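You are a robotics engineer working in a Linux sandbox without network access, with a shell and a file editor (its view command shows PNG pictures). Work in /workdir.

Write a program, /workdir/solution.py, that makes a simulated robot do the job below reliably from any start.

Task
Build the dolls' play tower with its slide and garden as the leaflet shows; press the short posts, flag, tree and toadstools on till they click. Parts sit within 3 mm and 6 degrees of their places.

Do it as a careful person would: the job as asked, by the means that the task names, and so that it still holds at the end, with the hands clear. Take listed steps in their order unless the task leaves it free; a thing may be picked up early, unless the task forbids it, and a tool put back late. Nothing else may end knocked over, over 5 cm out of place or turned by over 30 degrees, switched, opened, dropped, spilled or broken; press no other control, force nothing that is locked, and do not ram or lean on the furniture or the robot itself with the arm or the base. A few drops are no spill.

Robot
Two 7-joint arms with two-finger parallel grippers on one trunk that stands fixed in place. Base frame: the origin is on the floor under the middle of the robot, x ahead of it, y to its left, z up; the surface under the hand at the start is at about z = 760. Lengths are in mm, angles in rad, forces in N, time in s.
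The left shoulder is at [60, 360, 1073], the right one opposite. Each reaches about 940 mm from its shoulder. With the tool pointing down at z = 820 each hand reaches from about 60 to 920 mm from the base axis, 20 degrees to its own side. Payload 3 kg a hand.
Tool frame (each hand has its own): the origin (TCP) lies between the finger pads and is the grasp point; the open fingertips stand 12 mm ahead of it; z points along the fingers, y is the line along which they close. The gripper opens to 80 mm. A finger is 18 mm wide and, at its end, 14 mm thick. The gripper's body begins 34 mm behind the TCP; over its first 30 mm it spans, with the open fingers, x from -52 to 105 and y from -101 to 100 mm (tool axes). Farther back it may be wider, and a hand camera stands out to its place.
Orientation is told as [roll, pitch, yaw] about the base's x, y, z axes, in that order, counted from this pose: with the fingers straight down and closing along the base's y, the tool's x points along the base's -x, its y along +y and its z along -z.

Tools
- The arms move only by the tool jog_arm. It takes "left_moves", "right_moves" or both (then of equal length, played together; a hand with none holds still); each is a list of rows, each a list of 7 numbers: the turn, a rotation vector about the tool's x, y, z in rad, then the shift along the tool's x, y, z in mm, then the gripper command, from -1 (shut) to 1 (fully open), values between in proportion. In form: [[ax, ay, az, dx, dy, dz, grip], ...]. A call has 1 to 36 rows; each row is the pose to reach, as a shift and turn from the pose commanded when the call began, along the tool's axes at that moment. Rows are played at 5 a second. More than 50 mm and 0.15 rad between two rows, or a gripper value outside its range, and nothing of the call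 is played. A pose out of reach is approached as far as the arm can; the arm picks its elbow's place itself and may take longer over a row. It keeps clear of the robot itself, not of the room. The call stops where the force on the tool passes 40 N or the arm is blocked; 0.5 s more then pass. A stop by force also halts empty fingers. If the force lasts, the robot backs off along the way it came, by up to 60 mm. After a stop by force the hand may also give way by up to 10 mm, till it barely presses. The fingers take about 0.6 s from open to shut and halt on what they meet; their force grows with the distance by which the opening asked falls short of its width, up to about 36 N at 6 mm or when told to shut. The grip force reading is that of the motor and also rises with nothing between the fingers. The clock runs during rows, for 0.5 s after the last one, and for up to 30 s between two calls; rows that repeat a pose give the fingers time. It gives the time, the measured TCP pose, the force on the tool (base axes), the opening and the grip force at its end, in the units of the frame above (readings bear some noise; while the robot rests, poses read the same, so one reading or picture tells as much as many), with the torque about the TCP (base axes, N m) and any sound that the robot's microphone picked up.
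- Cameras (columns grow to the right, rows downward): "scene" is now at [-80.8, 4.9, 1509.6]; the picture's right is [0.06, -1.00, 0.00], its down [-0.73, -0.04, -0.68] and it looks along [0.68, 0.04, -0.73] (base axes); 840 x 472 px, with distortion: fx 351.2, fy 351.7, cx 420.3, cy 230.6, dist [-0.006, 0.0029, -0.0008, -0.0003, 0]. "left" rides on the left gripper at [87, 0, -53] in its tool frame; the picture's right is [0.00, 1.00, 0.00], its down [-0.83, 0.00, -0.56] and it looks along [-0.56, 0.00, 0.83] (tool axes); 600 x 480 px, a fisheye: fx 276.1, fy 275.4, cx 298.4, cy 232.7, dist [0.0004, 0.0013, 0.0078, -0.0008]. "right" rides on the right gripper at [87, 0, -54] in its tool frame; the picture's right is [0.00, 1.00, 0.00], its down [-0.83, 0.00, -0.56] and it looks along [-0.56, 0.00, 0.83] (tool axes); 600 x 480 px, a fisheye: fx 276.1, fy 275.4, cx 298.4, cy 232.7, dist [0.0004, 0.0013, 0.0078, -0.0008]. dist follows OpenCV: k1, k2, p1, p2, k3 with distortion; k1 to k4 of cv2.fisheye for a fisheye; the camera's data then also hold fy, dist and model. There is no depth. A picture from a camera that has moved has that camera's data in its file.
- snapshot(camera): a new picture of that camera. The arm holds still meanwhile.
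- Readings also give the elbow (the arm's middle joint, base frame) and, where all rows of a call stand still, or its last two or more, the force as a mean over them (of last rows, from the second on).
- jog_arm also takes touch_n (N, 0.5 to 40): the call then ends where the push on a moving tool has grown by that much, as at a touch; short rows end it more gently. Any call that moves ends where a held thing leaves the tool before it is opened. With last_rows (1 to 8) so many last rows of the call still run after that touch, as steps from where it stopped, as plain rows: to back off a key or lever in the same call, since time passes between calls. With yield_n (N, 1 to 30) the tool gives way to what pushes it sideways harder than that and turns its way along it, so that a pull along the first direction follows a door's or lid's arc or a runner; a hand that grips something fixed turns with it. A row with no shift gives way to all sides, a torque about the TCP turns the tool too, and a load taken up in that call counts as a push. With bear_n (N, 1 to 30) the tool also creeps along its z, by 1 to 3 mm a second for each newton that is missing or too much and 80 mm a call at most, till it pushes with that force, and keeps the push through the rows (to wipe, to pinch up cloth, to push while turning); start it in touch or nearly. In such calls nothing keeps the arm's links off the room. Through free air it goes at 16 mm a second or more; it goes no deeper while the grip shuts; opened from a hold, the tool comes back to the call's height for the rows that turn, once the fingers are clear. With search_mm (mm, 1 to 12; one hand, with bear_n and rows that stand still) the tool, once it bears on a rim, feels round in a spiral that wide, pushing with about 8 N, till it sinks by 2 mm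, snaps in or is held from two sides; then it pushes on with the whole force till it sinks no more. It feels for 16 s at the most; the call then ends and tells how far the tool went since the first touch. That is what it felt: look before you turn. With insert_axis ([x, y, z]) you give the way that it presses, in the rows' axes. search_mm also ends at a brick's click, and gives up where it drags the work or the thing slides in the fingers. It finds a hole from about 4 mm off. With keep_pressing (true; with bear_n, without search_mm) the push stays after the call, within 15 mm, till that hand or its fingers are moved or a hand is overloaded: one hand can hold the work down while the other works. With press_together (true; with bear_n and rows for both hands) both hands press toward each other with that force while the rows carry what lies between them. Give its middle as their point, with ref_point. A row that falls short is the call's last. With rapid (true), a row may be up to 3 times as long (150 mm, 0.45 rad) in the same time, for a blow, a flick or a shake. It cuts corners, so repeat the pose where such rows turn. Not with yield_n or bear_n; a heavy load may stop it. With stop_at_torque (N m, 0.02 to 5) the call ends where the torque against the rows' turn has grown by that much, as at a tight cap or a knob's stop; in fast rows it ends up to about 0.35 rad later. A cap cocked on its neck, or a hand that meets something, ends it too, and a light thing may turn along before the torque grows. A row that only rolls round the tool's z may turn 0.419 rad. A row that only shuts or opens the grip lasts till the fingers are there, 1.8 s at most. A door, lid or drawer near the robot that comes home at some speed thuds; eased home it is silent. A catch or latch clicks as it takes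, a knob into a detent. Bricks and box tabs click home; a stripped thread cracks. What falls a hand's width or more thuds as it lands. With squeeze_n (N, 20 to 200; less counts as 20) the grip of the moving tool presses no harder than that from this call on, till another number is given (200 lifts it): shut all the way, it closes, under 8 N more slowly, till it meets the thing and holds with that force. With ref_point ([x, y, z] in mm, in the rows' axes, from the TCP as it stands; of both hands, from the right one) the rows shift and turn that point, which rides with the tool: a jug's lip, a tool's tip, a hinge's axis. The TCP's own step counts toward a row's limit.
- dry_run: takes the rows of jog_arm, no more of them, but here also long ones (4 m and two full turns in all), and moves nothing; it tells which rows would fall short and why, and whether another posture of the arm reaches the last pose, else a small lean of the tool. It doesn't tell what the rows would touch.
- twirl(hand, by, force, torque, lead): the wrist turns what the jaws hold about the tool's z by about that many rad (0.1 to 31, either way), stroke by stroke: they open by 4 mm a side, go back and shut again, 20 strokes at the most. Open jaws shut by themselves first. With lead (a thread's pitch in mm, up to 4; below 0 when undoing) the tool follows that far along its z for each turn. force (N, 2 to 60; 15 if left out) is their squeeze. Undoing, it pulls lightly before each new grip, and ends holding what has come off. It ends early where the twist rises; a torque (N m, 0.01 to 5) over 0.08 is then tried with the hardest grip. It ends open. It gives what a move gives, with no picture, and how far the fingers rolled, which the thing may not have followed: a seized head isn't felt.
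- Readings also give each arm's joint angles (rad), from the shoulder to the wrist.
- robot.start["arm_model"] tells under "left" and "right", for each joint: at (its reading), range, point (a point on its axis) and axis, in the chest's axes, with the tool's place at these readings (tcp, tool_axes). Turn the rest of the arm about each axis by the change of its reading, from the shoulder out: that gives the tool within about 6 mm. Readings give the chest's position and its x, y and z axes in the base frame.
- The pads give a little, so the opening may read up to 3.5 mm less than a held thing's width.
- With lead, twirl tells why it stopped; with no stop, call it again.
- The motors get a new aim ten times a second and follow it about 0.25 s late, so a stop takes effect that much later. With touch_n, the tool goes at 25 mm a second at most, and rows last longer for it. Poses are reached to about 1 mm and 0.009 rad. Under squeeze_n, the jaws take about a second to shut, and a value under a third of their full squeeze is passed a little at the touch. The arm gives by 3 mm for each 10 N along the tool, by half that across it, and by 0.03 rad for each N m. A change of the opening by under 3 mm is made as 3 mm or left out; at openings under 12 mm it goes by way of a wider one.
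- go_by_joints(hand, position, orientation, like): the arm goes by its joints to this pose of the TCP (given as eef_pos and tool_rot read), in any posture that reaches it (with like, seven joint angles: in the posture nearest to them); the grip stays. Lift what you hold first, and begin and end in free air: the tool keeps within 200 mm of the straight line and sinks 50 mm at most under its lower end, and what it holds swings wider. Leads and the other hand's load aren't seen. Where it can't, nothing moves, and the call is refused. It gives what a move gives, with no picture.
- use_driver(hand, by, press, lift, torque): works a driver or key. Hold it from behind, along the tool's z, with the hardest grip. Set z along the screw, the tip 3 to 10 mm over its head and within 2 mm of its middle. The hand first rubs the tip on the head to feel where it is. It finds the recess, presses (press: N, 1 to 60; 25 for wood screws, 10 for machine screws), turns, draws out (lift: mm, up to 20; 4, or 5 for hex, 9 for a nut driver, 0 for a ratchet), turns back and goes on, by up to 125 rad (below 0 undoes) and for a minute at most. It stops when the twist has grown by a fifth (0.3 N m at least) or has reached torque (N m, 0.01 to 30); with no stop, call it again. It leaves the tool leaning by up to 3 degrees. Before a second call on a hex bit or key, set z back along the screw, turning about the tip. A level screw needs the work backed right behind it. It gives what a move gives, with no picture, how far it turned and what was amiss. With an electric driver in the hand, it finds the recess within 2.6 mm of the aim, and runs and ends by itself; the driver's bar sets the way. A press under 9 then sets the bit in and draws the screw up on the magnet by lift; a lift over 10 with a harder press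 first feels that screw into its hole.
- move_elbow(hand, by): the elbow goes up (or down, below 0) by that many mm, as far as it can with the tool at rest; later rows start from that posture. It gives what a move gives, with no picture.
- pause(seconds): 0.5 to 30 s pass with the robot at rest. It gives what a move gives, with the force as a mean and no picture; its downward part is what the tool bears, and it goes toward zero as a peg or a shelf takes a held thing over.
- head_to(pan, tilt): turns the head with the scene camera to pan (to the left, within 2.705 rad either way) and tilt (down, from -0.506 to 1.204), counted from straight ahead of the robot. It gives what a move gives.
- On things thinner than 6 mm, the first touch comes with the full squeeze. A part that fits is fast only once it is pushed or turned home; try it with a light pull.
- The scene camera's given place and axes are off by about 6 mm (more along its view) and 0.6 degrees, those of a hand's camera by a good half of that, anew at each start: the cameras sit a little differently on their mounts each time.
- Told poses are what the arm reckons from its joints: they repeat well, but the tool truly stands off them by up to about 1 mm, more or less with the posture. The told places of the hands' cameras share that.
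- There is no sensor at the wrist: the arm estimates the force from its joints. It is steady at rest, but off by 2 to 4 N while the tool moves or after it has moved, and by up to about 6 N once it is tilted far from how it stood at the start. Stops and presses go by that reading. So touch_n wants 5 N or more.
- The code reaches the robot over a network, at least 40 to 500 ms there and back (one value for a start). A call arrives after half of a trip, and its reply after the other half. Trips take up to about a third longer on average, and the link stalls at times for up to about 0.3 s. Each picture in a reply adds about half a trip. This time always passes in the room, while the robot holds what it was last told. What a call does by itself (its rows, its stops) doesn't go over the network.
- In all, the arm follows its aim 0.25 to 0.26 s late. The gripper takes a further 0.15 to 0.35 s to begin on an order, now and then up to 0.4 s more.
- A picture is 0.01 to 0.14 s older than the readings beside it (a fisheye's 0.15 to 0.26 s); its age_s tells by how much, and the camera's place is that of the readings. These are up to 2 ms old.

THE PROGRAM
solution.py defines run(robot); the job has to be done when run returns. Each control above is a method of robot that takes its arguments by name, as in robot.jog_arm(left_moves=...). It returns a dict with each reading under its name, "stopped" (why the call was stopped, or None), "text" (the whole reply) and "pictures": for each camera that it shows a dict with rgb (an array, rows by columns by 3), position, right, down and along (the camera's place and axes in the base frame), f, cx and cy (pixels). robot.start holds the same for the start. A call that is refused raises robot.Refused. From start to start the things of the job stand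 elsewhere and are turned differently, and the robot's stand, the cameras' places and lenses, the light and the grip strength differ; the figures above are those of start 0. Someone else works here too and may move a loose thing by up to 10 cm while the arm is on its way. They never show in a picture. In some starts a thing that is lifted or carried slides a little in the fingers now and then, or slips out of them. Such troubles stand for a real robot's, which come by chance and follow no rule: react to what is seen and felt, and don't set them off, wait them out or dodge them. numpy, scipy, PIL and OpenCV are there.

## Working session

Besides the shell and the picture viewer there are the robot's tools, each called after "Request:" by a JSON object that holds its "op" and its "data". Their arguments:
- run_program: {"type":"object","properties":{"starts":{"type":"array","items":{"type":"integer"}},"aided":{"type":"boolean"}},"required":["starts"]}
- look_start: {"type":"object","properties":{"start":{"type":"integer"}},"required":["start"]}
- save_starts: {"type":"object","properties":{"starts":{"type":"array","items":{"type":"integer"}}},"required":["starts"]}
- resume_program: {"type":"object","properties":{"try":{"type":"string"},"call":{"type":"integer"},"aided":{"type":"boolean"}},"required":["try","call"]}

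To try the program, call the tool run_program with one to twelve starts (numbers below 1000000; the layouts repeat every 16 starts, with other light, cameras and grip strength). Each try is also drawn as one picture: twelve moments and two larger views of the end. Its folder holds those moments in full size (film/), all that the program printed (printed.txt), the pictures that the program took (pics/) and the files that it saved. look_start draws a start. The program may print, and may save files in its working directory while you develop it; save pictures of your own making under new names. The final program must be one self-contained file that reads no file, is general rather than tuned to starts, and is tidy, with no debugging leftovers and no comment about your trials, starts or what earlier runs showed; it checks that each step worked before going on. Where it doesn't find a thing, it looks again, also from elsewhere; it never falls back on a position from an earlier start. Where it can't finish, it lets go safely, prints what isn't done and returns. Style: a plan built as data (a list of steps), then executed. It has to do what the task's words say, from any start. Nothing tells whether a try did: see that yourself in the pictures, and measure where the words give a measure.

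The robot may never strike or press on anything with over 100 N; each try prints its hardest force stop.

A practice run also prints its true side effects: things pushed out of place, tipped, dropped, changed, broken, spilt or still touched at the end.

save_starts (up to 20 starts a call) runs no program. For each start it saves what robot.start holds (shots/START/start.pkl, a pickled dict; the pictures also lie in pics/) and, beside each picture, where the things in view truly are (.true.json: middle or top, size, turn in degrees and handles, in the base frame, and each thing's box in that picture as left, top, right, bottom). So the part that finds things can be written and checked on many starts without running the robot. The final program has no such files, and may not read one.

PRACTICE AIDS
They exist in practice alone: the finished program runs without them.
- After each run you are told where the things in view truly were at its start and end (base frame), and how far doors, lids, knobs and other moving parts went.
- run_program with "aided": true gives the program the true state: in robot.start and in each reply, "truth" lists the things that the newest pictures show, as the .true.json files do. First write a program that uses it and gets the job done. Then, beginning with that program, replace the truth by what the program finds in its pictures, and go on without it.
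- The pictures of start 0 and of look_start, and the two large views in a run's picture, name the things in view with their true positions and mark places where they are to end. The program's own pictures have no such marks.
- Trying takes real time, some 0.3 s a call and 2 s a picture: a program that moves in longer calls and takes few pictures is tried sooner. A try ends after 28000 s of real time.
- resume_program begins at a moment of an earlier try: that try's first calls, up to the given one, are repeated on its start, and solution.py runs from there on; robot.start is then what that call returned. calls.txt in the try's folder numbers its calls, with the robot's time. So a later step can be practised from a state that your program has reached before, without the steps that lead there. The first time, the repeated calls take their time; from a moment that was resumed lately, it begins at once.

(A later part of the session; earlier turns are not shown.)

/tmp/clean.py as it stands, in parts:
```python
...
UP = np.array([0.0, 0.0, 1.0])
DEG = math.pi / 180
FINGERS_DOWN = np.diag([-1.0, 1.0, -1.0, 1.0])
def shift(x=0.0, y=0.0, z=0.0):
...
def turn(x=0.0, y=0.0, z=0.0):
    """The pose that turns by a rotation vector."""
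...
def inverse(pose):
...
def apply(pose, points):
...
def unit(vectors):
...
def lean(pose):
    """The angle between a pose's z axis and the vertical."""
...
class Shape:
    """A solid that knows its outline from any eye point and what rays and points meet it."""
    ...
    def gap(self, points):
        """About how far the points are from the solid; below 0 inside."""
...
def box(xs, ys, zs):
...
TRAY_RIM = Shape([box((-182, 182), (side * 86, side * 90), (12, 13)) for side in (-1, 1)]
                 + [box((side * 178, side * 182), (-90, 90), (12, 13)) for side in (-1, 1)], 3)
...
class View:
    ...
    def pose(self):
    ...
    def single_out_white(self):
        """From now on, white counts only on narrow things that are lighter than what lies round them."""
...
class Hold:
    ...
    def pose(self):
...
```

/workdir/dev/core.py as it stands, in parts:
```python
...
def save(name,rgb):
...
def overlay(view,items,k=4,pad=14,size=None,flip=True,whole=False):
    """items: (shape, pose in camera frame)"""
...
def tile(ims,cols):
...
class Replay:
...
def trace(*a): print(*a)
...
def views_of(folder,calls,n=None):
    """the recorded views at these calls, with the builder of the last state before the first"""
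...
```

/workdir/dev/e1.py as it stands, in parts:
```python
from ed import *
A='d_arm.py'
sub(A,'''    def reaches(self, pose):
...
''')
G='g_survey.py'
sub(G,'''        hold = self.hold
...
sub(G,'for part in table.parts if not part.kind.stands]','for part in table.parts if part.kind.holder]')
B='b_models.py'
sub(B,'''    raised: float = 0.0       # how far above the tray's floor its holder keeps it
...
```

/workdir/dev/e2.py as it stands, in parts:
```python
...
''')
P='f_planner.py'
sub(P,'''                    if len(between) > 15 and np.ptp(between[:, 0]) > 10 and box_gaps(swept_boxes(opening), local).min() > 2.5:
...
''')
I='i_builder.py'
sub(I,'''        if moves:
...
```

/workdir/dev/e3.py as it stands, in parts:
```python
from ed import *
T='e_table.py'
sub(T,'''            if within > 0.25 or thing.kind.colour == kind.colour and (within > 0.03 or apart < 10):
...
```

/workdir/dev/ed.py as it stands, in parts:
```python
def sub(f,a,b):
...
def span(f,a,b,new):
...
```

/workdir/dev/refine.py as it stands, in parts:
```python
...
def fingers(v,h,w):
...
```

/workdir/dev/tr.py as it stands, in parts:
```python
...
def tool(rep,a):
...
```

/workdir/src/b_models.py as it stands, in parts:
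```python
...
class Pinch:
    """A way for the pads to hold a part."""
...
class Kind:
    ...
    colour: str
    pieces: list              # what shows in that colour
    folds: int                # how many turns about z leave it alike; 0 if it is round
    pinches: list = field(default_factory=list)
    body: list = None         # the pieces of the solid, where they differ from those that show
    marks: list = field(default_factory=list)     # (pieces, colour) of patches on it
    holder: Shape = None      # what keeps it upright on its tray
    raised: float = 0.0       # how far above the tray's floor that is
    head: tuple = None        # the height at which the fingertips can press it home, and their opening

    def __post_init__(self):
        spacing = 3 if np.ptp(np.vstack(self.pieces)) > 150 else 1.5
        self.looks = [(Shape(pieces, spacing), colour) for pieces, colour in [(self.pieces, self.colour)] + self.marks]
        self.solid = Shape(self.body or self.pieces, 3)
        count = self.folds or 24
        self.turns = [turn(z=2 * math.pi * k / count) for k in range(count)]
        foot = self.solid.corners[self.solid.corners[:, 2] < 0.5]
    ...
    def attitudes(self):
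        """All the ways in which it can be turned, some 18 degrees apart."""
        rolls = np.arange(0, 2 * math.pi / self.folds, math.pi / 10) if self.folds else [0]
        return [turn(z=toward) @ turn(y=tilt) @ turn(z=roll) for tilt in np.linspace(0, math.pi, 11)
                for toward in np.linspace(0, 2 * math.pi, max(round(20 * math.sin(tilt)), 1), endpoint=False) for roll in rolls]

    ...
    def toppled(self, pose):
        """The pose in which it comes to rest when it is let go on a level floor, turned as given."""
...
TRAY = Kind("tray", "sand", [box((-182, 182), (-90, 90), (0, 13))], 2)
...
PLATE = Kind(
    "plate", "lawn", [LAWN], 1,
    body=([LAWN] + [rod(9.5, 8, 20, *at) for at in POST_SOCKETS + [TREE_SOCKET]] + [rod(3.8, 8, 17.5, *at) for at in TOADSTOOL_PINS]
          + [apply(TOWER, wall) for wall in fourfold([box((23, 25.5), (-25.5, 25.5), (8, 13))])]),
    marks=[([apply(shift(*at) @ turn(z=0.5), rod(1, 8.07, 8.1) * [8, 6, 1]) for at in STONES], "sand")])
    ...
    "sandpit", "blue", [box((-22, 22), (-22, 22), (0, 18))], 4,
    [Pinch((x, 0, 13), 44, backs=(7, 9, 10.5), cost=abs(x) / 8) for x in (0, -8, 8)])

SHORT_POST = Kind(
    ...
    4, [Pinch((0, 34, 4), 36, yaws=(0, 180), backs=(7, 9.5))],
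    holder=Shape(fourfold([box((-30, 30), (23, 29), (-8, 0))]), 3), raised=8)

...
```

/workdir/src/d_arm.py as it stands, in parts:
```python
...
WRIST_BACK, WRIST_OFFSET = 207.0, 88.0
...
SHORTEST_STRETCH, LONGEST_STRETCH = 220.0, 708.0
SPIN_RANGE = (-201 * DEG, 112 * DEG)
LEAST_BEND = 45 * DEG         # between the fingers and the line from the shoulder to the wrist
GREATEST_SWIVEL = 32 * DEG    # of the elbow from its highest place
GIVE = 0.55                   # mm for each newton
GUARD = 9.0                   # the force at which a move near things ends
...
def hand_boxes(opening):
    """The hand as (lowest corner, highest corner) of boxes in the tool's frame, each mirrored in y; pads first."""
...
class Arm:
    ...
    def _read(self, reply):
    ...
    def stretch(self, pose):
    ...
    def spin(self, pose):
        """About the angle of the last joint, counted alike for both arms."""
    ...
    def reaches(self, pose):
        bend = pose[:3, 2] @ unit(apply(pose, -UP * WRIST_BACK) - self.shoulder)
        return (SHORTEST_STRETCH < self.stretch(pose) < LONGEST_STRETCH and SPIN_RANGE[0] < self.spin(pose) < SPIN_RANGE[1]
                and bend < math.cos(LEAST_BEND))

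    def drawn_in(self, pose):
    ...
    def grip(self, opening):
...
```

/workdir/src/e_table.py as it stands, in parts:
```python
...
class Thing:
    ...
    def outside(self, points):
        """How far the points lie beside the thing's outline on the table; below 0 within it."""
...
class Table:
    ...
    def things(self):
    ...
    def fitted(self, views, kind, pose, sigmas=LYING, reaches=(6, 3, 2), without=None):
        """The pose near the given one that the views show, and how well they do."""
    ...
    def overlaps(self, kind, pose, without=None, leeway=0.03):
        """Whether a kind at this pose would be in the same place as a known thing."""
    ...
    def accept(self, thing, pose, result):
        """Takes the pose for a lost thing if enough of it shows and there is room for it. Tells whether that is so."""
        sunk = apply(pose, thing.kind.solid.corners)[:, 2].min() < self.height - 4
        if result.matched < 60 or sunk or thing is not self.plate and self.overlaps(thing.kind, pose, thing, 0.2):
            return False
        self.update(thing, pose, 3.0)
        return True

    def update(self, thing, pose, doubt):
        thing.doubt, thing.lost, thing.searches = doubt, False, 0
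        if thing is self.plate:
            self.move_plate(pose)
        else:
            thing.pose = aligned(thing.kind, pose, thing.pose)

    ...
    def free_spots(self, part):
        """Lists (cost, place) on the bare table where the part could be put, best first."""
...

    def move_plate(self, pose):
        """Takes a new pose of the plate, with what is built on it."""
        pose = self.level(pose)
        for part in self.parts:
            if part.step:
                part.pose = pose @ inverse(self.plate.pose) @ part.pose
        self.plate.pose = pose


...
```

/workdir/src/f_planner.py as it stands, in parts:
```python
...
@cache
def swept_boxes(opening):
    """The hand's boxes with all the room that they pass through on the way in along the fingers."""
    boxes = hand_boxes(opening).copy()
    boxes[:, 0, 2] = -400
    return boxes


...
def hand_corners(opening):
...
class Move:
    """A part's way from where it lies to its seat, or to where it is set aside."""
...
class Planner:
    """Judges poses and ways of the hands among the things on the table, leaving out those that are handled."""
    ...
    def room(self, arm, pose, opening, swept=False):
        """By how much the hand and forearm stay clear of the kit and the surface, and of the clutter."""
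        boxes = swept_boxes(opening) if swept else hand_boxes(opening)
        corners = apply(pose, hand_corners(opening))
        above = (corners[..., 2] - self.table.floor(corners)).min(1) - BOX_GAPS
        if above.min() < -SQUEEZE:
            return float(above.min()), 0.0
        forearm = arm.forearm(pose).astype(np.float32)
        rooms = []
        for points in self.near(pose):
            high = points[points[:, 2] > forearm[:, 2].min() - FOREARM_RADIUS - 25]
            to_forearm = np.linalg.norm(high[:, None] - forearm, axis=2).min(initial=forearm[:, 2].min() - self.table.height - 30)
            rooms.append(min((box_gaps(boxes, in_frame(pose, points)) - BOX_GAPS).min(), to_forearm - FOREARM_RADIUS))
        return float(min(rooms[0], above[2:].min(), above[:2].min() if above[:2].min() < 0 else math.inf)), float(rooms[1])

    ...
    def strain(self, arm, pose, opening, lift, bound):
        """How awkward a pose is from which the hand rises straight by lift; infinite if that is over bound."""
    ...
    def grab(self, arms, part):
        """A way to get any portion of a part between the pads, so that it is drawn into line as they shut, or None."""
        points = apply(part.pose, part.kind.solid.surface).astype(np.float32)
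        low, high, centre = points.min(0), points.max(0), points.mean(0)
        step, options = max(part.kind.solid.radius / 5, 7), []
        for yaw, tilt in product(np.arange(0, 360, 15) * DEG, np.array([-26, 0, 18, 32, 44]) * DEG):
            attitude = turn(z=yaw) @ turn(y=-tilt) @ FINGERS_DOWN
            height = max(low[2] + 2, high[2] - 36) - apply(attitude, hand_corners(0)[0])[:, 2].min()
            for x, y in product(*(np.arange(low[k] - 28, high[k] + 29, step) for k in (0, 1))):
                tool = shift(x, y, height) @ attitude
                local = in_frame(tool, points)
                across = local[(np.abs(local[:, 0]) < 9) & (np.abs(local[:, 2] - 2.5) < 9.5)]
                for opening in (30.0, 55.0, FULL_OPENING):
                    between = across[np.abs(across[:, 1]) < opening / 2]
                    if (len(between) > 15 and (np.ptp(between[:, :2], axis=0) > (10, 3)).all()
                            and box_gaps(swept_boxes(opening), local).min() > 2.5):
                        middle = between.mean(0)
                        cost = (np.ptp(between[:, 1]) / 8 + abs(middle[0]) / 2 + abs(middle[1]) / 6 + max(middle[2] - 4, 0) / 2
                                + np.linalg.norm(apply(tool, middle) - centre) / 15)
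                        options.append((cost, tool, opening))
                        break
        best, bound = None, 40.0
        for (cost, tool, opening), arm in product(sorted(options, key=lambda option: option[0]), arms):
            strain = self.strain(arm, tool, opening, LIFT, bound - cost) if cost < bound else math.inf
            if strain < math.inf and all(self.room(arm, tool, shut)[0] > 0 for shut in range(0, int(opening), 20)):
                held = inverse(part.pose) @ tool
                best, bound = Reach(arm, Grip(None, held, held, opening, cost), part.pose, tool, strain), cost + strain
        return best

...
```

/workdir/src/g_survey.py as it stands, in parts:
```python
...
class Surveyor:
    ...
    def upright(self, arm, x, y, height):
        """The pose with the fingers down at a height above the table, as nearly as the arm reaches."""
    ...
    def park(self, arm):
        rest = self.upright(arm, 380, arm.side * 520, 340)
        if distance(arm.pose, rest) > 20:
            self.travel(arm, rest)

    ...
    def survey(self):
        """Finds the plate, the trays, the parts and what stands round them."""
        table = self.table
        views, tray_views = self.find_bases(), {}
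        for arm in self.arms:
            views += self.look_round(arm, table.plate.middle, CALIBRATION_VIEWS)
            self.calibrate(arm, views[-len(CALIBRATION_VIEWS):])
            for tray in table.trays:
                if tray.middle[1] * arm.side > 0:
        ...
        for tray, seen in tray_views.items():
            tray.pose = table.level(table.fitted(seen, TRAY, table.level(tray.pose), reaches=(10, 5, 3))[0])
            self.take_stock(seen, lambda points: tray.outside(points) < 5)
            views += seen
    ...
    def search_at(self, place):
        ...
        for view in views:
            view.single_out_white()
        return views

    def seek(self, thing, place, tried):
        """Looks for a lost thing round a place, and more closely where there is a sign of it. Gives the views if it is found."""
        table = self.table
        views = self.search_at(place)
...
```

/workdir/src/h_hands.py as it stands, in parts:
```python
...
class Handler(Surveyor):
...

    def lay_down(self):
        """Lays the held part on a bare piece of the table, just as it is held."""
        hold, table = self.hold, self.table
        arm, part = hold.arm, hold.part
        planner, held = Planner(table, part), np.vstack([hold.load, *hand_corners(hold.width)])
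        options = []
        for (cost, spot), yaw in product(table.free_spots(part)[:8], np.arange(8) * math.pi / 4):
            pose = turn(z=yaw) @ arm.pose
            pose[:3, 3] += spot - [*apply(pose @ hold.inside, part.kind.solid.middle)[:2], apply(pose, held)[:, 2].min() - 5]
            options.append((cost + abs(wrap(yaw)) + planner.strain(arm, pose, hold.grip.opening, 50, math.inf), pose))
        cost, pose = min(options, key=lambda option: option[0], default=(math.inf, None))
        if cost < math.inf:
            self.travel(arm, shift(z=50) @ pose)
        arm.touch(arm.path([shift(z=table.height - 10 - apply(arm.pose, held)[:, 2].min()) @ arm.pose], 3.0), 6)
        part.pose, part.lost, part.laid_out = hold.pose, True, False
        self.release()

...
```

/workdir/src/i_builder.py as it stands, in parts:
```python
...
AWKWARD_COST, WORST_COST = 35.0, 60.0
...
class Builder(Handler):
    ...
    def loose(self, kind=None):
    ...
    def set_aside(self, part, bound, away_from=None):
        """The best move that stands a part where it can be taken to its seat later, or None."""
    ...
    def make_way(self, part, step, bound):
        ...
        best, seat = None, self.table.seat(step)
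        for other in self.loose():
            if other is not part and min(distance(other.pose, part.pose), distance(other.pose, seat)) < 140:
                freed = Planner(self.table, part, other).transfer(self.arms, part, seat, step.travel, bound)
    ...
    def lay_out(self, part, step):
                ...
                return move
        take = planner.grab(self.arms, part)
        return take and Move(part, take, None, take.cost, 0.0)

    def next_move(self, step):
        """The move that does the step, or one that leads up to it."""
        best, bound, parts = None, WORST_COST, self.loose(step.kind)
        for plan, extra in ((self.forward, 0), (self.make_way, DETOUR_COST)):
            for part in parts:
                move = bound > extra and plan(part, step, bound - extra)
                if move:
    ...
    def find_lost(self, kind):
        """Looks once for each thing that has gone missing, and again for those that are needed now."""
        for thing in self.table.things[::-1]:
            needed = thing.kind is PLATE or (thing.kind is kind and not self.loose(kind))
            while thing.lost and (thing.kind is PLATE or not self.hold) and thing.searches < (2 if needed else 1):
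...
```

View /workdir/pics/v.png

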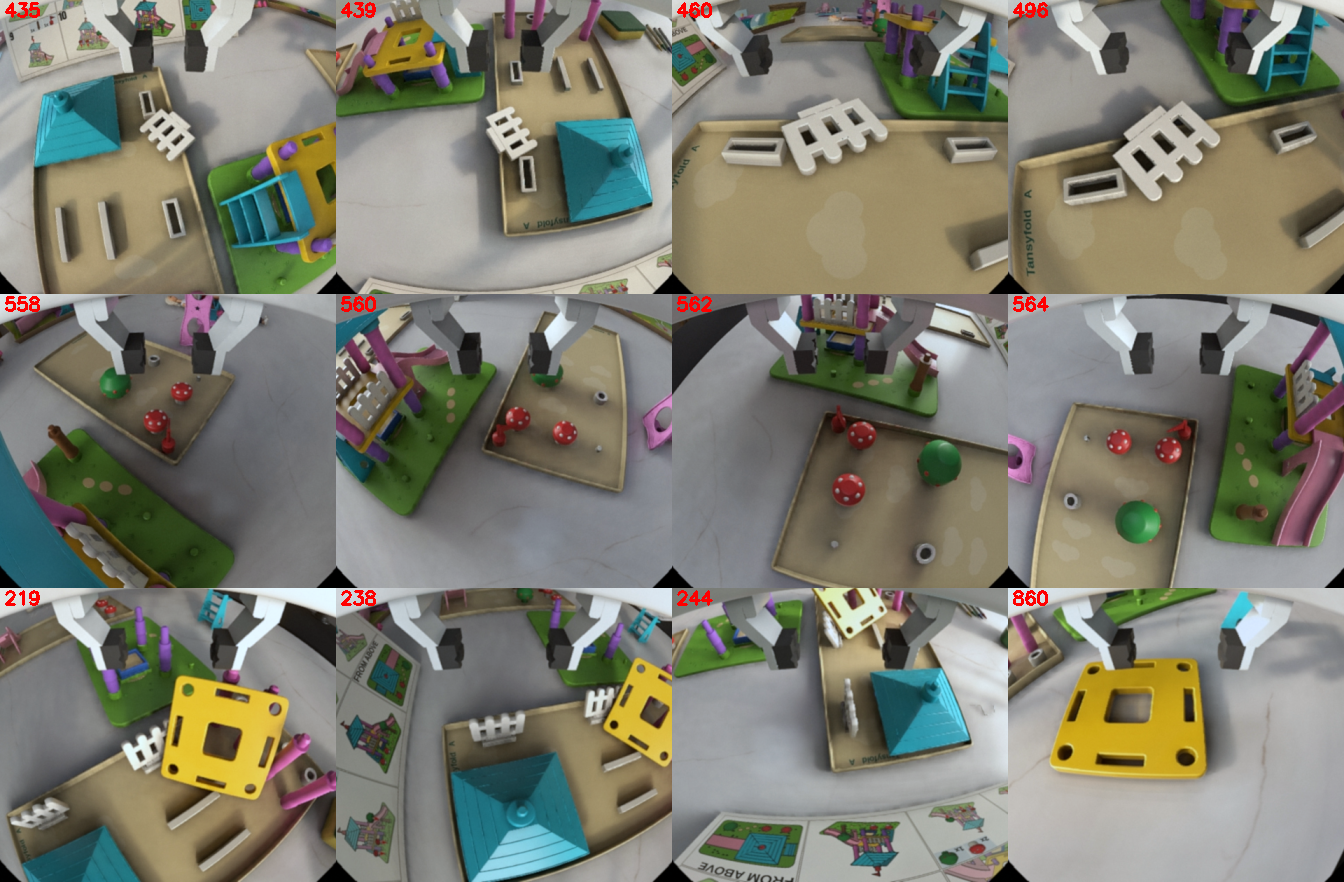

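```bash
cd /workdir/dev && cat > t52.py <<'E'
from core import *
f='020_start26'
ns=sorted(int(x.split('state_')[1][:-4]) for x in glob.glob(f'/workdir/runs/{f}/state_*.pkl')); print(ns)
b,vs=views_of(f,[439,460,496]); T=b.table; R=Replay(f); ims=[]
for v,c in zip(vs,(461,461,497)):
    arm=v.arm; arm._read({**R.log[c-1][2],'heard':None}); print(arm.pose[:3,3],arm.width)
    cam=inverse(v.pose)
    pads=Shape([box(*hand_boxes(arm.width)[0].T)*[1,s,1] for s in (1,-1)],1.)
    items=[(TRAY_RIM,cam@t.pose) for t in T.trays]+[(k.holder,cam@p) for k,p in T.holders]+[(pads,cam@arm.pose)]
    im=overlay(v,items,k=2,whole=True); ims.append(im[250:750,250:950])
save('v',tile(ims,2))
E
python t52.py
```

```text
[52, 106, 143, 171, 193, 225, 266, 347, 371, 408]
[724.9 185.5 786.6] 80.0
[724.9 185.5 786.6] 80.0
[719.3 175.1 784.6] 54.8
```

View /workdir/pics/v.png

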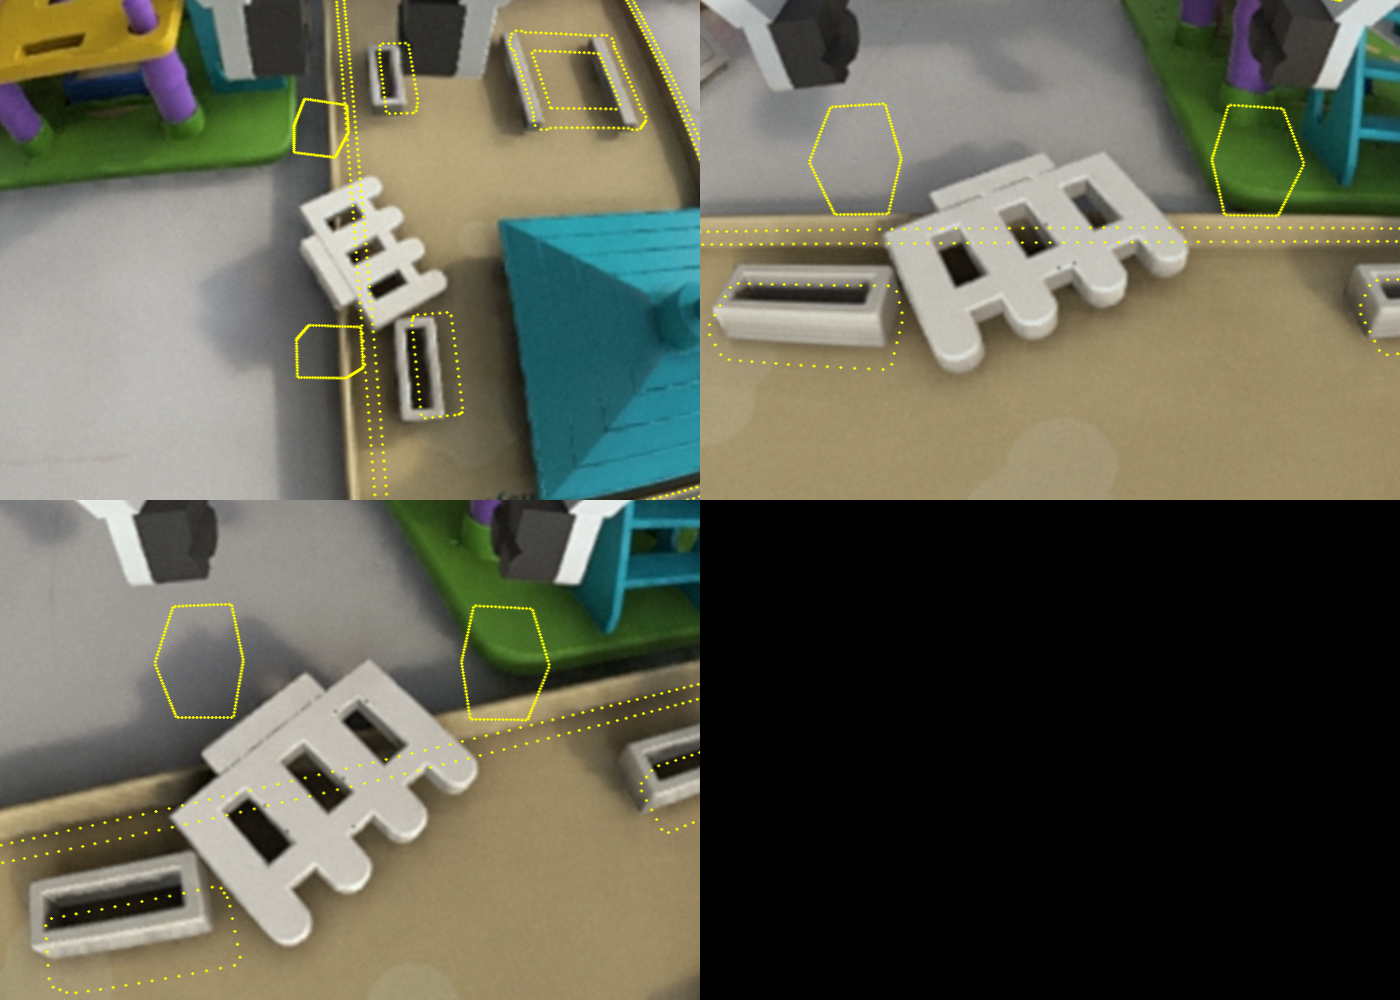

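```bash
cd /workdir/dev && cat > e4.py <<'E'
from ed import *
P='f_planner.py'; T='e_table.py'; G='g_survey.py'; B='b_models.py'; A='d_arm.py'; I='i_builder.py'
sub(P,'''def swept_boxes(opening):
    """The hand's boxes with all the room that they pass through on the way in along the fingers."""
    boxes = hand_boxes(opening).copy()
    boxes[:, 0, 2] = -400
    return boxes
''','''def swept_boxes(opening, closing=0.0):
    """The hand's boxes with all the room that they pass through on the way in, and as each finger closes by so much."""
    boxes = hand_boxes(opening).copy()
    boxes[:, 0, 2] = -400
    boxes[:3, 0, 1] -= closing
    return boxes
''')
sub(P,'boxes = swept_boxes(opening) if swept else hand_boxes(opening)','boxes = swept_boxes(opening, 4.0) if swept else hand_boxes(opening)')
sub(P,'''        for yaw, tilt in product(np.arange(0, 360, 15) * DEG, np.array([-26, 0, 18, 32, 44]) * DEG):
            attitude = turn(z=yaw) @ turn(y=-tilt) @ FINGERS_DOWN
            height = max(low[2] + 2, high[2] - 36) - apply(attitude, hand_corners(0)[0])[:, 2].min()
''','''        levels = {max(low[2] + 2, high[2] - depth) for depth in (36, 20, 8)}
        for yaw, tilt, level in product(np.arange(0, 360, 15) * DEG, np.array([-26, 0, 18, 32, 44]) * DEG, levels):
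            attitude = turn(z=yaw) @ turn(y=-tilt) @ FINGERS_DOWN
            height = level - apply(attitude, hand_corners(0)[0])[:, 2].min()
''')
sub(A,'''        bend = pose[:3, 2] @ unit(apply(pose, -UP * WRIST_BACK) - self.shoulder)
        return (SHORTEST_STRETCH < self.stretch(pose) < LONGEST_STRETCH and SPIN_RANGE[0] < self.spin(pose) < SPIN_RANGE[1]
                and bend < math.cos(LEAST_BEND))
''','''        x, y, _ = back = apply(pose, -UP * WRIST_BACK)
        return (SHORTEST_STRETCH < self.stretch(pose) < LONGEST_STRETCH and SPIN_RANGE[0] < self.spin(pose) < SPIN_RANGE[1]
                and pose[:3, 2] @ unit(back - self.shoulder) < math.cos(LEAST_BEND)
                and math.dist((x, -self.side * y), PARKED_FOREARM) > ARM_GAP)
''')
sub(A,'''GIVE = 0.55''','''PARKED_HAND, PARKED_FOREARM = (380, 520), (170, 400)      # ahead and to the arm's own side
ARM_GAP = 270.0               # from the wrist to the other arm's parked forearm
GIVE = 0.55''')
sub(A,'GREATEST_SWIVEL = 32 * DEG','GREATEST_SWIVEL = 28 * DEG')
sub(G,'rest = self.upright(arm, 380, arm.side * 520, 340)','rest = self.upright(arm, PARKED_HAND[0], arm.side * PARKED_HAND[1], 340)')
sub(G,'''            tray.pose = table.level(table.fitted(seen, TRAY, table.level(tray.pose), reaches=(10, 5, 3))[0])
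''','''            table.measure_tray(seen, tray)
''')
sub(G,'''            view.single_out_white()
        return views
''','''            view.single_out_white()
        for tray in self.table.trays:
            if tray.outside(place) < 40:
                self.table.measure_tray(views, tray)
        return views
''')
sub(T,'''    def move_plate(self, pose):''','''    def measure_tray(self, views, tray):
        """Brings a tray's pose up to date, with its holders."""
        pose, result = self.fitted(views, TRAY, self.level(tray.pose), reaches=(10, 5, 3))
        trace("tray", result.values.round(2), round(result.share, 2), round(result.matched))
        if result.share > 0.3:
            moved = self.level(pose) @ inverse(tray.pose)
            self.holders = [(kind, moved @ at if tray.outside(at[:3, 3]) < 0 else at) for kind, at in self.holders]
            tray.pose = self.level(pose)

    def move_plate(self, pose):''')
sub(T,'''        if result.matched < 60 or sunk or thing is not self.plate and self.overlaps(thing.kind, pose, thing, 0.2):
''','''        crowded = thing is not self.plate and self.overlaps(thing.kind, pose, thing, 0.2 if result.sure else 0.03)
        if result.matched < 60 or sunk or crowded:
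''')
sub(B,'''    head: tuple = None ''','''    two_faced: bool = False   # whether it looks the same upside down
    head: tuple = None ''')
sub(B,'''        return [turn(z=toward) @ turn(y=tilt) @ turn(z=roll) for tilt in np.linspace(0, math.pi, 11)
''','''        tilts = np.linspace(0, math.pi, 11)[:5 if self.two_faced else None]
        return [turn(z=toward) @ turn(y=tilt) @ turn(z=roll) for tilt in tilts
''')
sub(B,'3), raised=8)','3), raised=8, two_faced=True)')
sub(I,'''        for thing in self.table.things[::-1]:
''','''        for thing in sorted(self.table.things, key=lambda thing: (thing.kind is not PLATE, thing.kind is not kind)):
''')
E
python e4.py; cat > t53.py <<'E'
from core import *
for f,calls in (('020_start26',[433,435,437,439]),('020_start27',[558,560,562,564]),('020_start31',[238,240,242,244]),('018_start28',[630,632,634,636]),('018_start28',[647,649,651,653])):
    b,vs=views_of(f,calls); T=b.table
    place=np.mean([v.tool[:3,3] for v in vs],0)
    t=min(T.trays,key=lambda t:t.outside(place)); T.measure_tray(vs,t)
    v=vs[-1]; cam=inverse(v.pose)
    items=[(TRAY_RIM,cam@t.pose)]+[(k.holder,cam@p) for k,p in T.holders if t.outside(p[:3,3])<0]
    globals().setdefault('ims',[]).append(overlay(v,items,size=(480,480),pad=5))
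save('v',tile(ims,3))
E
python t53.py
```

```text
tray [-3.26 -6.03 -0.81  0.    0.   -0.01] 0.63 1383
tray [ 0.11  0.21 -0.59 -0.01  0.01 -0.  ] 0.69 1555
tray [-4.2   0.42  0.7   0.   -0.    0.  ] 0.62 937
tray [-0.3  -0.12 -0.68 -0.    0.    0.  ] 0.7 1983
tray [-17.48 -11.37  -3.43  -0.     0.    -0.02] 0.61 1265
```

View /workdir/pics/v.png

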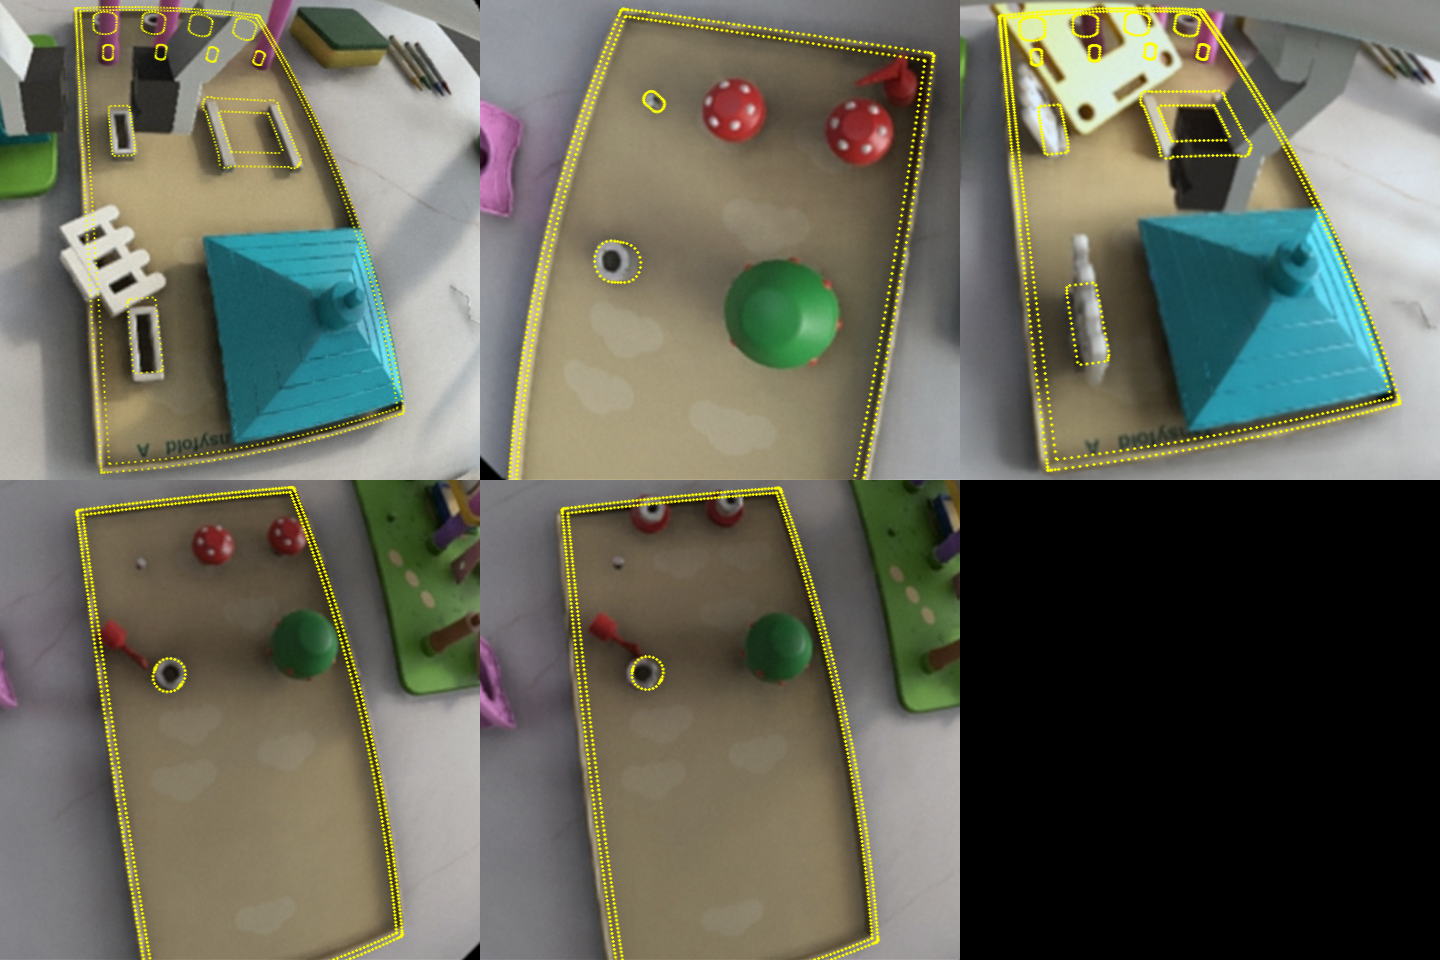

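```bash
cd /workdir/dev && (python synth.py 0 1 2 3 4 5 6 7 > /tmp/s1.txt 2>&1 &  python synth.py 8 9 10 11 12 13 14 15 > /tmp/s2.txt 2>&1; wait); cat /tmp/s1.txt /tmp/s2.txt | awk '/^start/{s=$2} /NONE|Error/{print s,$0; next} {if (match($0,/ c *[0-9.]+/)) {c=substr($0,RSTART+2,RLENGTH-2)+0; if (c>9) print s,$0}}' | cut -c1-170; grep -c ASIDE /tmp/s1.txt /tmp/s2.txt
```

```text
/tmp/s1.txt:8
/tmp/s2.txt:8
```

```bash
cd /workdir/dev && sed -i 's/self.level(tray.pose), reaches=(10, 5, 3))/self.level(tray.pose), reaches=(16, 8, 5, 3))/' ../src/e_table.py && (timeout 570 python fall.py 101 4 > /tmp/f1.txt 2>&1 & timeout 570 python fall.py 102 4 > /tmp/f2.txt 2>&1; wait); cat /tmp/f1.txt /tmp/f2.txt | wc -l; cat /tmp/f1.txt /tmp/f2.txt | awk -F: '{print}' | grep -v ": SEAT" | cut -c1-210 | sort -k2
```

```text
94
 8 crown        lean  50 at [ 55. -33.]   5s: lay52 l p(0, 0, 24) -28>-12 c35 | SEAT l p(0, 0, 24) 50>0 c0
 1 crown        lean  50 at [ 93. 109.]  17s: GRAB -18 o55.0 g6 c0
13 crown        lean  88 at [ 38. -36.]  24s: GRAB -32 o55.0 g8 c1
 5 crown        lean  88 at [155.  16.]   3s: lay52 l p(0, 0, 24) -25>16 c21 | SEAT r p(0, 0, 24) 50>0 c0
14 crown        lean 120 at [ 67. -32.]  25s: GRAB -18 o55.0 g8 c0
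15 deck         lean   0 at [-156.   55.]  11s: lay0(tall post) l p(0, 0, 62) 0>0 c1 | lay0(tall post) r p(0, 0, 62) 0>0 c1 | NONE
15 deck         lean   0 at [-253.   32.]   4s: lay0(roof) l p(0, 0, 45) -8>-8 c1 | lay0(tall post) l p(0, 0, 62) 0>0 c1 | lay0(tall post) l p(0, 0, 62) 0>0 c1 | lay0(tall post) r p(0, 0, 62) -8>-8 c2 | lay0(ta
 2 deck         lean   0 at [-39. -50.]  11s: lay0(tall post) l p(0, 0, 62) 0>0 c1 | GRAB 26 o55.0 g11 c1
 2 deck         lean  90 at [ -16. -139.]   2s: lay0(tall post) l p(0, 0, 62) 0>0 c1 | lay0(tall post) l p(0, 0, 62) 16>16 c1 | lay0(tall post) l p(0, 0, 62) -8>-8 c7 | SEAT l p(0, 34, 4) 58>-32 c5
 7 deck         lean  90 at [ -32. -108.]   9s: lay0(tall post) l p(0, 0, 62) 0>0 c1 | lay0(tall post) l p(0, 0, 62) 0>0 c1 | GRAB 0 o30.0 g3 c0
 2 deck         lean  90 at [ -41. -101.]   7s: lay0(tall post) l p(0, 0, 62) 0>0 c1 | lay0(tall post) l p(0, 0, 62) 16>16 c1 | lay172 l p(0, 34, 4) 58>-24 c51 | lay180 l p(0, 34, 4) 0>0 c51 | lay180 l p(0, 34,
15 deck         lean  90 at [-230.  -12.]  16s: lay0(tall post) l p(0, 0, 62) 0>0 c1 | lay176 l p(0, 34, 4) 58>-28 c73 | lay180 l p(0, 34, 4) 0>0 c50 | lay180 r p(0, 34, 4) 0>0 c50 | lay180 r p(0, 34, 4) 0>0 c5
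10 deck         lean 180 at [-151.   -1.]  11s: lay0(tall post) l p(0, 0, 62) 0>0 c0 | lay0(tall post) l p(0, 0, 62) 0>0 c1 | lay0(tall post) r p(0, 0, 62) -8>-8 c1 | GRAB 0 o80.0 g12 c1
14 flag         lean  93 at [51.  6.]  25s: NONE
 1 flag         lean  94 at [  7. 101.]   6s: GRAB -18 o80.0 g8 c2
 5 flag         lean  94 at [ -50. -141.]   7s: lay88 r p(0, 0, 7) -6>-12 c30 | SEAT r p(0, 0, 7) 45>-48 c33
14 flag         lean  94 at [ 55. -30.]  27s: NONE
 7 flag         lean 102 at [ 12. 109.]   7s: GRAB 26 o80.0 g8 c2
 8 flag         lean 102 at [109. 196.]  11s: lay88 r p(0, 0, 7) 8>-12 c31 | SEAT r p(0, 0, 7) 45>-48 c33
15 ladder       lean  76 at [109. 112.]   1s: lay0 r p(-2, 0, 58) 44>-32 c6 | SEAT l p(-2, 0, 58) 0>0 c1
 5 ladder       lean  90 at [ 29. -27.]  11s: GRAB 26 o30.0 g4 c0
10 ladder       lean  90 at [ 55. 127.]   1s: lay0 r p(-1, -22.6, 42) -18>72 c21 | SEAT l p(-2, 0, 58) 0>0 c1
 4 ladder       lean  90 at [55. 20.]   1s: lay0 r p(-1, 22.6, 42) -34>56 c9 | SEAT r p(-2, 0, 58) 8>8 c1
 0 ladder       lean 109 at [ 175. -228.]  14s: lay0(slide) r p(-28, 0, 63) -8>-8 c2 | lay0(crown) r p(0, 0, 24) 16>16 c2 | GRAB 0 o30.0 g3 c0
14 ladder       lean 109 at [ 51. 149.]  13s: GRAB 26 o30.0 g5 c3
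 9 railing 1    lean  90 at [-167.  -95.]   3s: GRAB 0 o55.0 g9 c1
12 railing 1    lean  90 at [65. 29.]   7s: NONE
 9 railing 2    lean  90 at [-178.  -89.]   3s: GRAB 0 o80.0 g9 c2
14 railing 2    lean  90 at [-61. 178.]   3s: GRAB -18 o80.0 g12 c6
13 railing 2    lean 180 at [ -90. -119.]   3s: lay96 r p(-21, 0, 33) 40>-44 c37 | SEAT r p(21, 0, 33) -30>60 c6
13 roof         lean   0 at [-51. -14.]  13s: NONE
 7 roof         lean   0 at [-85.  16.]  13s: NONE
10 roof         lean 139 at [-247.  175.]  10s: GRAB -18 o55.0 g6 c0
 4 roof         lean 139 at [-272.  165.]   7s: GRAB -18 o55.0 g7 c0
 5 roof         lean 139 at [106.  80.]  10s: GRAB -18 o80.0 g7 c0
 5 roof         lean 139 at [241. 222.]  10s: GRAB -32 o55.0 g7 c1
15 sandpit      lean  90 at [ 69. 123.]   5s: lay48 r p(0, 0, 13) 10>-32 c16 | SEAT l p(0, 0, 13) 0>0 c1
 2 sandpit      lean  90 at [-226.  165.]  13s: lay0(ladder) r p(-2, 0, 58) -8>-8 c1 | lay58 r p(0, 0, 13) 0>32 c13 | SEAT l p(0, 0, 13) 0>0 c1
14 sandpit      lean 180 at [90. 54.]  59s: lay180 r p(0, 0, 13) 0>0 c50 | lay180 r p(0, 0, 13) 0>0 c50 | lay180 r p(0, 0, 13) 0>0 c50 | lay180 r p(0, 0, 13) 0>0 c50 | lay180 r p(0, 0, 13) 0>0 c50
 9 short post 1 lean  91 at [ -63. -116.]  11s: lay80 l p(0, 0, 25) 43>32 c38 | SEAT r p(0, 0, 50) -23>68 c7
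10 short post 1 lean  91 at [-257.  -76.]  45s: lay0(deck) l p(0, 34, 4) 0>0 c2 | lay0(tall post) l p(0, 0, 62) 0>0 c1 | lay0(tall post) l p(0, 0, 62) -8>-8 c2 | lay0(tall post) r p(0, 0, 62) -16>-16 c2 | GRAB 
10 short post 2 lean  91 at [-109.  -38.]  26s: lay0(tall post) l p(0, 0, 62) 0>0 c0 | lay0(tall post) r p(0, 0, 62) -8>-8 c1 | lay90 l p(0, 0, 25) 15>0 c30 | SEAT l p(0, 0, 67) -23>68 c7
 2 short post 4 lean  91 at [  36. -112.]  25s: lay0(tall post) l p(0, 0, 62) 0>0 c1 | lay0(tall post) l p(0, 0, 62) 16>16 c1 | lay92 r p(0, 0, 67) 33>32 c33 | SEAT r p(0, 0, 50) -27>64 c13
 5 short post 4 lean  91 at [-46.  98.]  38s: lay0(tall post) l p(0, 0, 62) 0>0 c1 | lay0(tall post) l p(0, 0, 62) 0>0 c1 | GRAB -18 o80.0 g10 c2
 8 short post 4 lean  91 at [39. 19.]  10s: lay92 l p(0, 0, 50) -17>-16 c28 | SEAT r p(0, 0, 50) -23>68 c7
12 short post 4 lean  91 at [53. 47.]  18s: lay90 l p(0, 0, 50) -1>0 c28 | holder l p(0, 0, 50) -23>68 c11 | SEAT l p(0, 0, 50) 0>0 c0
13 slide        lean  90 at [-164.  196.]   1s: lay0 r p(-39, -23.75, 30) -34>56 c9 | SEAT r p(-28, 0, 63) 0>0 c0
 2 slide        lean  90 at [-338.  144.]   3s: lay90 r p(-39, 23.75, 30) 0>0 c30 | lay0 l p(-39, 23.75, 30) -34>56 c9 | SEAT r p(-28, 0, 63) 0>0 c0
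14 slide        lean  90 at [110. 155.]   0s: lay0 r p(-39, 23.75, 30) -34>56 c10 | SEAT l p(-28, 0, 63) 0>0 c0
10 slide        lean  90 at [241. 159.]   1s: lay0 r p(-39, -23.75, 30) -34>56 c10 | SEAT r p(-28, 0, 63) 0>0 c0
11 slide        lean  90 at [69. -0.]   1s: lay0 r p(-39, 23.75, 30) -34>56 c11 | SEAT r p(-28, 0, 63) 0>0 c0
14 slide        lean 148 at [222. 102.]   5s: lay0(crown) r p(0, 0, 24) 0>0 c1 | GRAB 0 o30.0 g4 c0
13 tall post 1  lean  91 at [ -3. -43.]  15s: GRAB -18 o55.0 g7 c1
 0 tall post 1  lean  91 at [-22. 115.]  20s: GRAB -18 o80.0 g11 c3
11 tall post 1  lean  91 at [-24. 137.]  13s: GRAB 26 o55.0 g6 c1
12 tall post 2  lean  90 at [-151.   57.]   6s: lay92 r p(0, 0, 25) 18>16 c29 | SEAT r p(0, 0, 62) -19>72 c7
13 tall post 2  lean  91 at [  66. -196.]   6s: lay92 l p(0, 0, 62) 33>32 c37 | SEAT l p(0, 0, 62) -23>68 c6
 1 tall post 2  lean  91 at [-11. 115.]  16s: lay0(crown) r p(0, 0, 24) 0>0 c1 | GRAB -18 o55.0 g7 c1
 9 tall post 2  lean  91 at [-192.    7.]  11s: GRAB -18 o80.0 g7 c5
 7 tall post 4  lean  90 at [-10. -43.]  19s: GRAB -32 o30.0 g8 c0
15 toadstool 1  lean  67 at [ -42. -111.]   9s: lay66 l p(0, 0, 18) -27>-24 c34 | SEAT r p(0, 0, 18) -12>56 c6
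13 toadstool 1  lean  67 at [-53. -44.]  32s: GRAB -32 o55.0 g8 c1
15 toadstool 1  lean 143 at [ 13. -62.]  17s: GRAB -32 o55.0 g5 c1
 8 toadstool 2  lean   0 at [-51. -51.]  19s: GRAB -32 o30.0 g6 c1
 5 toadstool 2  lean  67 at [ -26. -140.]  25s: lay0 r p(0, 0, 18) -23>48 c11 | SEAT r p(0, 0, 18) -24>-24 c2
15 toadstool 2  lean 180 at [ 39. -60.]  15s: lay96 l p(0, 0, 18) 56>-28 c40 | SEAT l p(0, 0, 18) -30>60 c8
 1 trunk        lean  92 at [ 68. -27.]  28s: GRAB -32 o55.0 g9 c0
15 trunk        lean  92 at [226.  47.]  10s: lay0(crown) r p(0, 0, 24) 0>0 c15 | SEAT r p(0, 0, 42) -20>72 c15
 4 trunk        lean  92 at [232.   7.]  16s: lay0(crown) r p(0, 0, 24) 0>0 c1 | lay92 r p(0, 0, 42) 12>12 c27 | SEAT r p(0, 0, 48) -20>72 c9
 9 trunk        lean  92 at [58.  4.]  33s: GRAB 26 o30.0 g8 c11
11 trunk        lean  93 at [ 205. -221.]   5s: lay0(crown) r p(0, 0, 24) 0>0 c28 | SEAT r p(0, 0, 42) -21>72 c27
 8 trunk        lean  93 at [-41. 110.]  20s: lay0(crown) r p(0, 0, 24) 0>0 c1 | GRAB -18 o55.0 g9 c1
 4 trunk        lean  93 at [238.  12.]   4s: lay0(crown) r p(0, 0, 24) 0>0 c7 | SEAT r p(0, 0, 48) -25>68 c7
 6 trunk        lean  93 at [260.  16.]  12s: lay92 r p(0, 0, 42) -7>-8 c29 | SEAT l p(0, 0, 42) -20>72 c6
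```

```bash
cd /workdir/dev && cat > e5.py <<'E'
from ed import *
P='f_planner.py'; T='e_table.py'; G='g_survey.py'; B='b_models.py'; A='d_arm.py'; I='i_builder.py'; H='h_hands.py'
sub(B,'''        tilts = np.linspace(0, math.pi, 11)[:5 if self.two_faced else None]
        return [turn(z=toward) @ turn(y=tilt) @ turn(z=roll) for tilt in tilts
''','''        return [turn(z=toward) @ turn(y=tilt) @ turn(z=roll) for tilt in np.linspace(0, math.pi, 11)
''')
sub(T,'''        if thing is self.plate:
            self.move_plate(pose)
        else:
''','''        if thing.kind.two_faced and pose[2, 2] < 0:
            pose = pose @ shift(z=thing.kind.solid.high[2]) @ turn(x=math.pi)
        if thing is self.plate:
            self.move_plate(pose)
        else:
''')
sub(B,'''cost=abs(x) / 8) for x in (0, -8, 8)])''','''cost=abs(x) / 8) for x in (0, -8, 8)]
    + [Pinch((0, 0, 5), 44, backs=(7, 10.5), cost=1, tilts=(110, 180))])''')
span(I,'''        for other in self.loose():
            beside =''','''    def next_move''','''        take = planner.grab(self.arms, part)
        if take:
            return Move(part, take, None, take.cost, 0.0)
        gaps = {other: part.kind.solid.gap(apply(inverse(part.pose) @ other.pose, other.kind.solid.surface)).min()
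                for other in self.loose() if other is not part}
        neighbours = sorted((other for other in gaps if gaps[other] < 40), key=gaps.get)
        return next(filter(None, (self.set_aside(other, WORST_COST, part.pose) for other in neighbours)), None)

''')
span(H,'''    def lay_down(self):''','''        cost, pose = min(options''','''    def lay_down(self):
        """Lays the held part on a bare piece of the table, leaning the hand where that helps to right it."""
        hold, table = self.hold, self.table
        arm, part = hold.arm, hold.part
        planner, held = Planner(table, part), np.vstack([hold.load, *hand_corners(hold.width)])
        options = []
        for tilt in np.arange(-30, 61, 15) * DEG:
            attitude = turn(y=-tilt) @ FINGERS_DOWN
            lowest = apply(attitude, held)[:, 2].min()
            fall = apply(attitude, hold.load)[:, 2].min() - lowest
            merit = 8 * lean(part.kind.toppled(attitude @ hold.inside)) + fall / 4 + abs(tilt)
            for (cost, spot), yaw in product(table.free_spots(part)[:5], np.arange(8) * math.pi / 4):
                pose = turn(z=yaw) @ attitude
                pose[:3, 3] = spot - [*apply(pose @ hold.inside, part.kind.solid.middle)[:2], lowest - 5]
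                options.append((merit + cost + planner.strain(arm, pose, hold.grip.opening, 50, math.inf), pose))
''')
E
python e5.py; sed -n '/def lay_out(/,/def next_move/p' ../src/i_builder.py; cd ..; ./build.sh dev/rec.py; cd dev; timeout 300 python fall.py 101 2 deck sandpit flag | cut -c1-200
```

```text
    def lay_out(self, part, step):
        """The move that lays a part in the open, righted as far as may be and so that it can be taken on, or None."""
        planner = Planner(self.table, part)
        moves = list(islice(planner.lay_outs(self.arms, part), 8))
        for move in moves:
            rest = shift(*apply(move.put.part, part.kind.solid.middle)[:2], self.table.height) @ part.kind.toppled(move.put.part)
            if self.forward(Thing(part.kind, rest), step, AWKWARD_COST):
                return move
        if moves:
            return moves[0]
        take = planner.grab(self.arms, part)
        if take:
            return Move(part, take, None, take.cost, 0.0)
        gaps = {other: part.kind.solid.gap(apply(inverse(part.pose) @ other.pose, other.kind.solid.surface)).min()
                for other in self.loose() if other is not part}
        neighbours = sorted((other for other in gaps if gaps[other] < 40), key=gaps.get)
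        return next(filter(None, (self.set_aside(other, WORST_COST, part.pose) for other in neighbours)), None)

    def next_move(self, step):
2481 solution.py
 4 deck         lean 180 at [-166.   -8.]  30s: lay0(tall post) r p(0, 0, 62) 0>0 c1 | lay0(tall post) l p(0, 0, 62) 0>0 c1 | lay0(tall post) l p(0, 0, 62) 8>8 c1 | NONE
15 sandpit      lean   0 at [35. 49.]   0s: SEAT r p(0, 0, 13) 0>0 c2
12 flag         lean 102 at [22. 18.]  24s: NONE
 3 deck         lean  90 at [-63. 102.]   6s: GRAB 0 o30.0 g4 c0
15 sandpit      lean  90 at [ 75. 103.]   6s: lay48 r p(0, 0, 13) 10>-32 c14 | SEAT l p(0, 0, 13) 0>0 c1
 8 flag         lean   0 at [ 41. 123.]   6s: lay0(crown) r p(0, 0, 24) 0>0 c9 | SEAT l p(0, 0, 9) 16>16 c9
```

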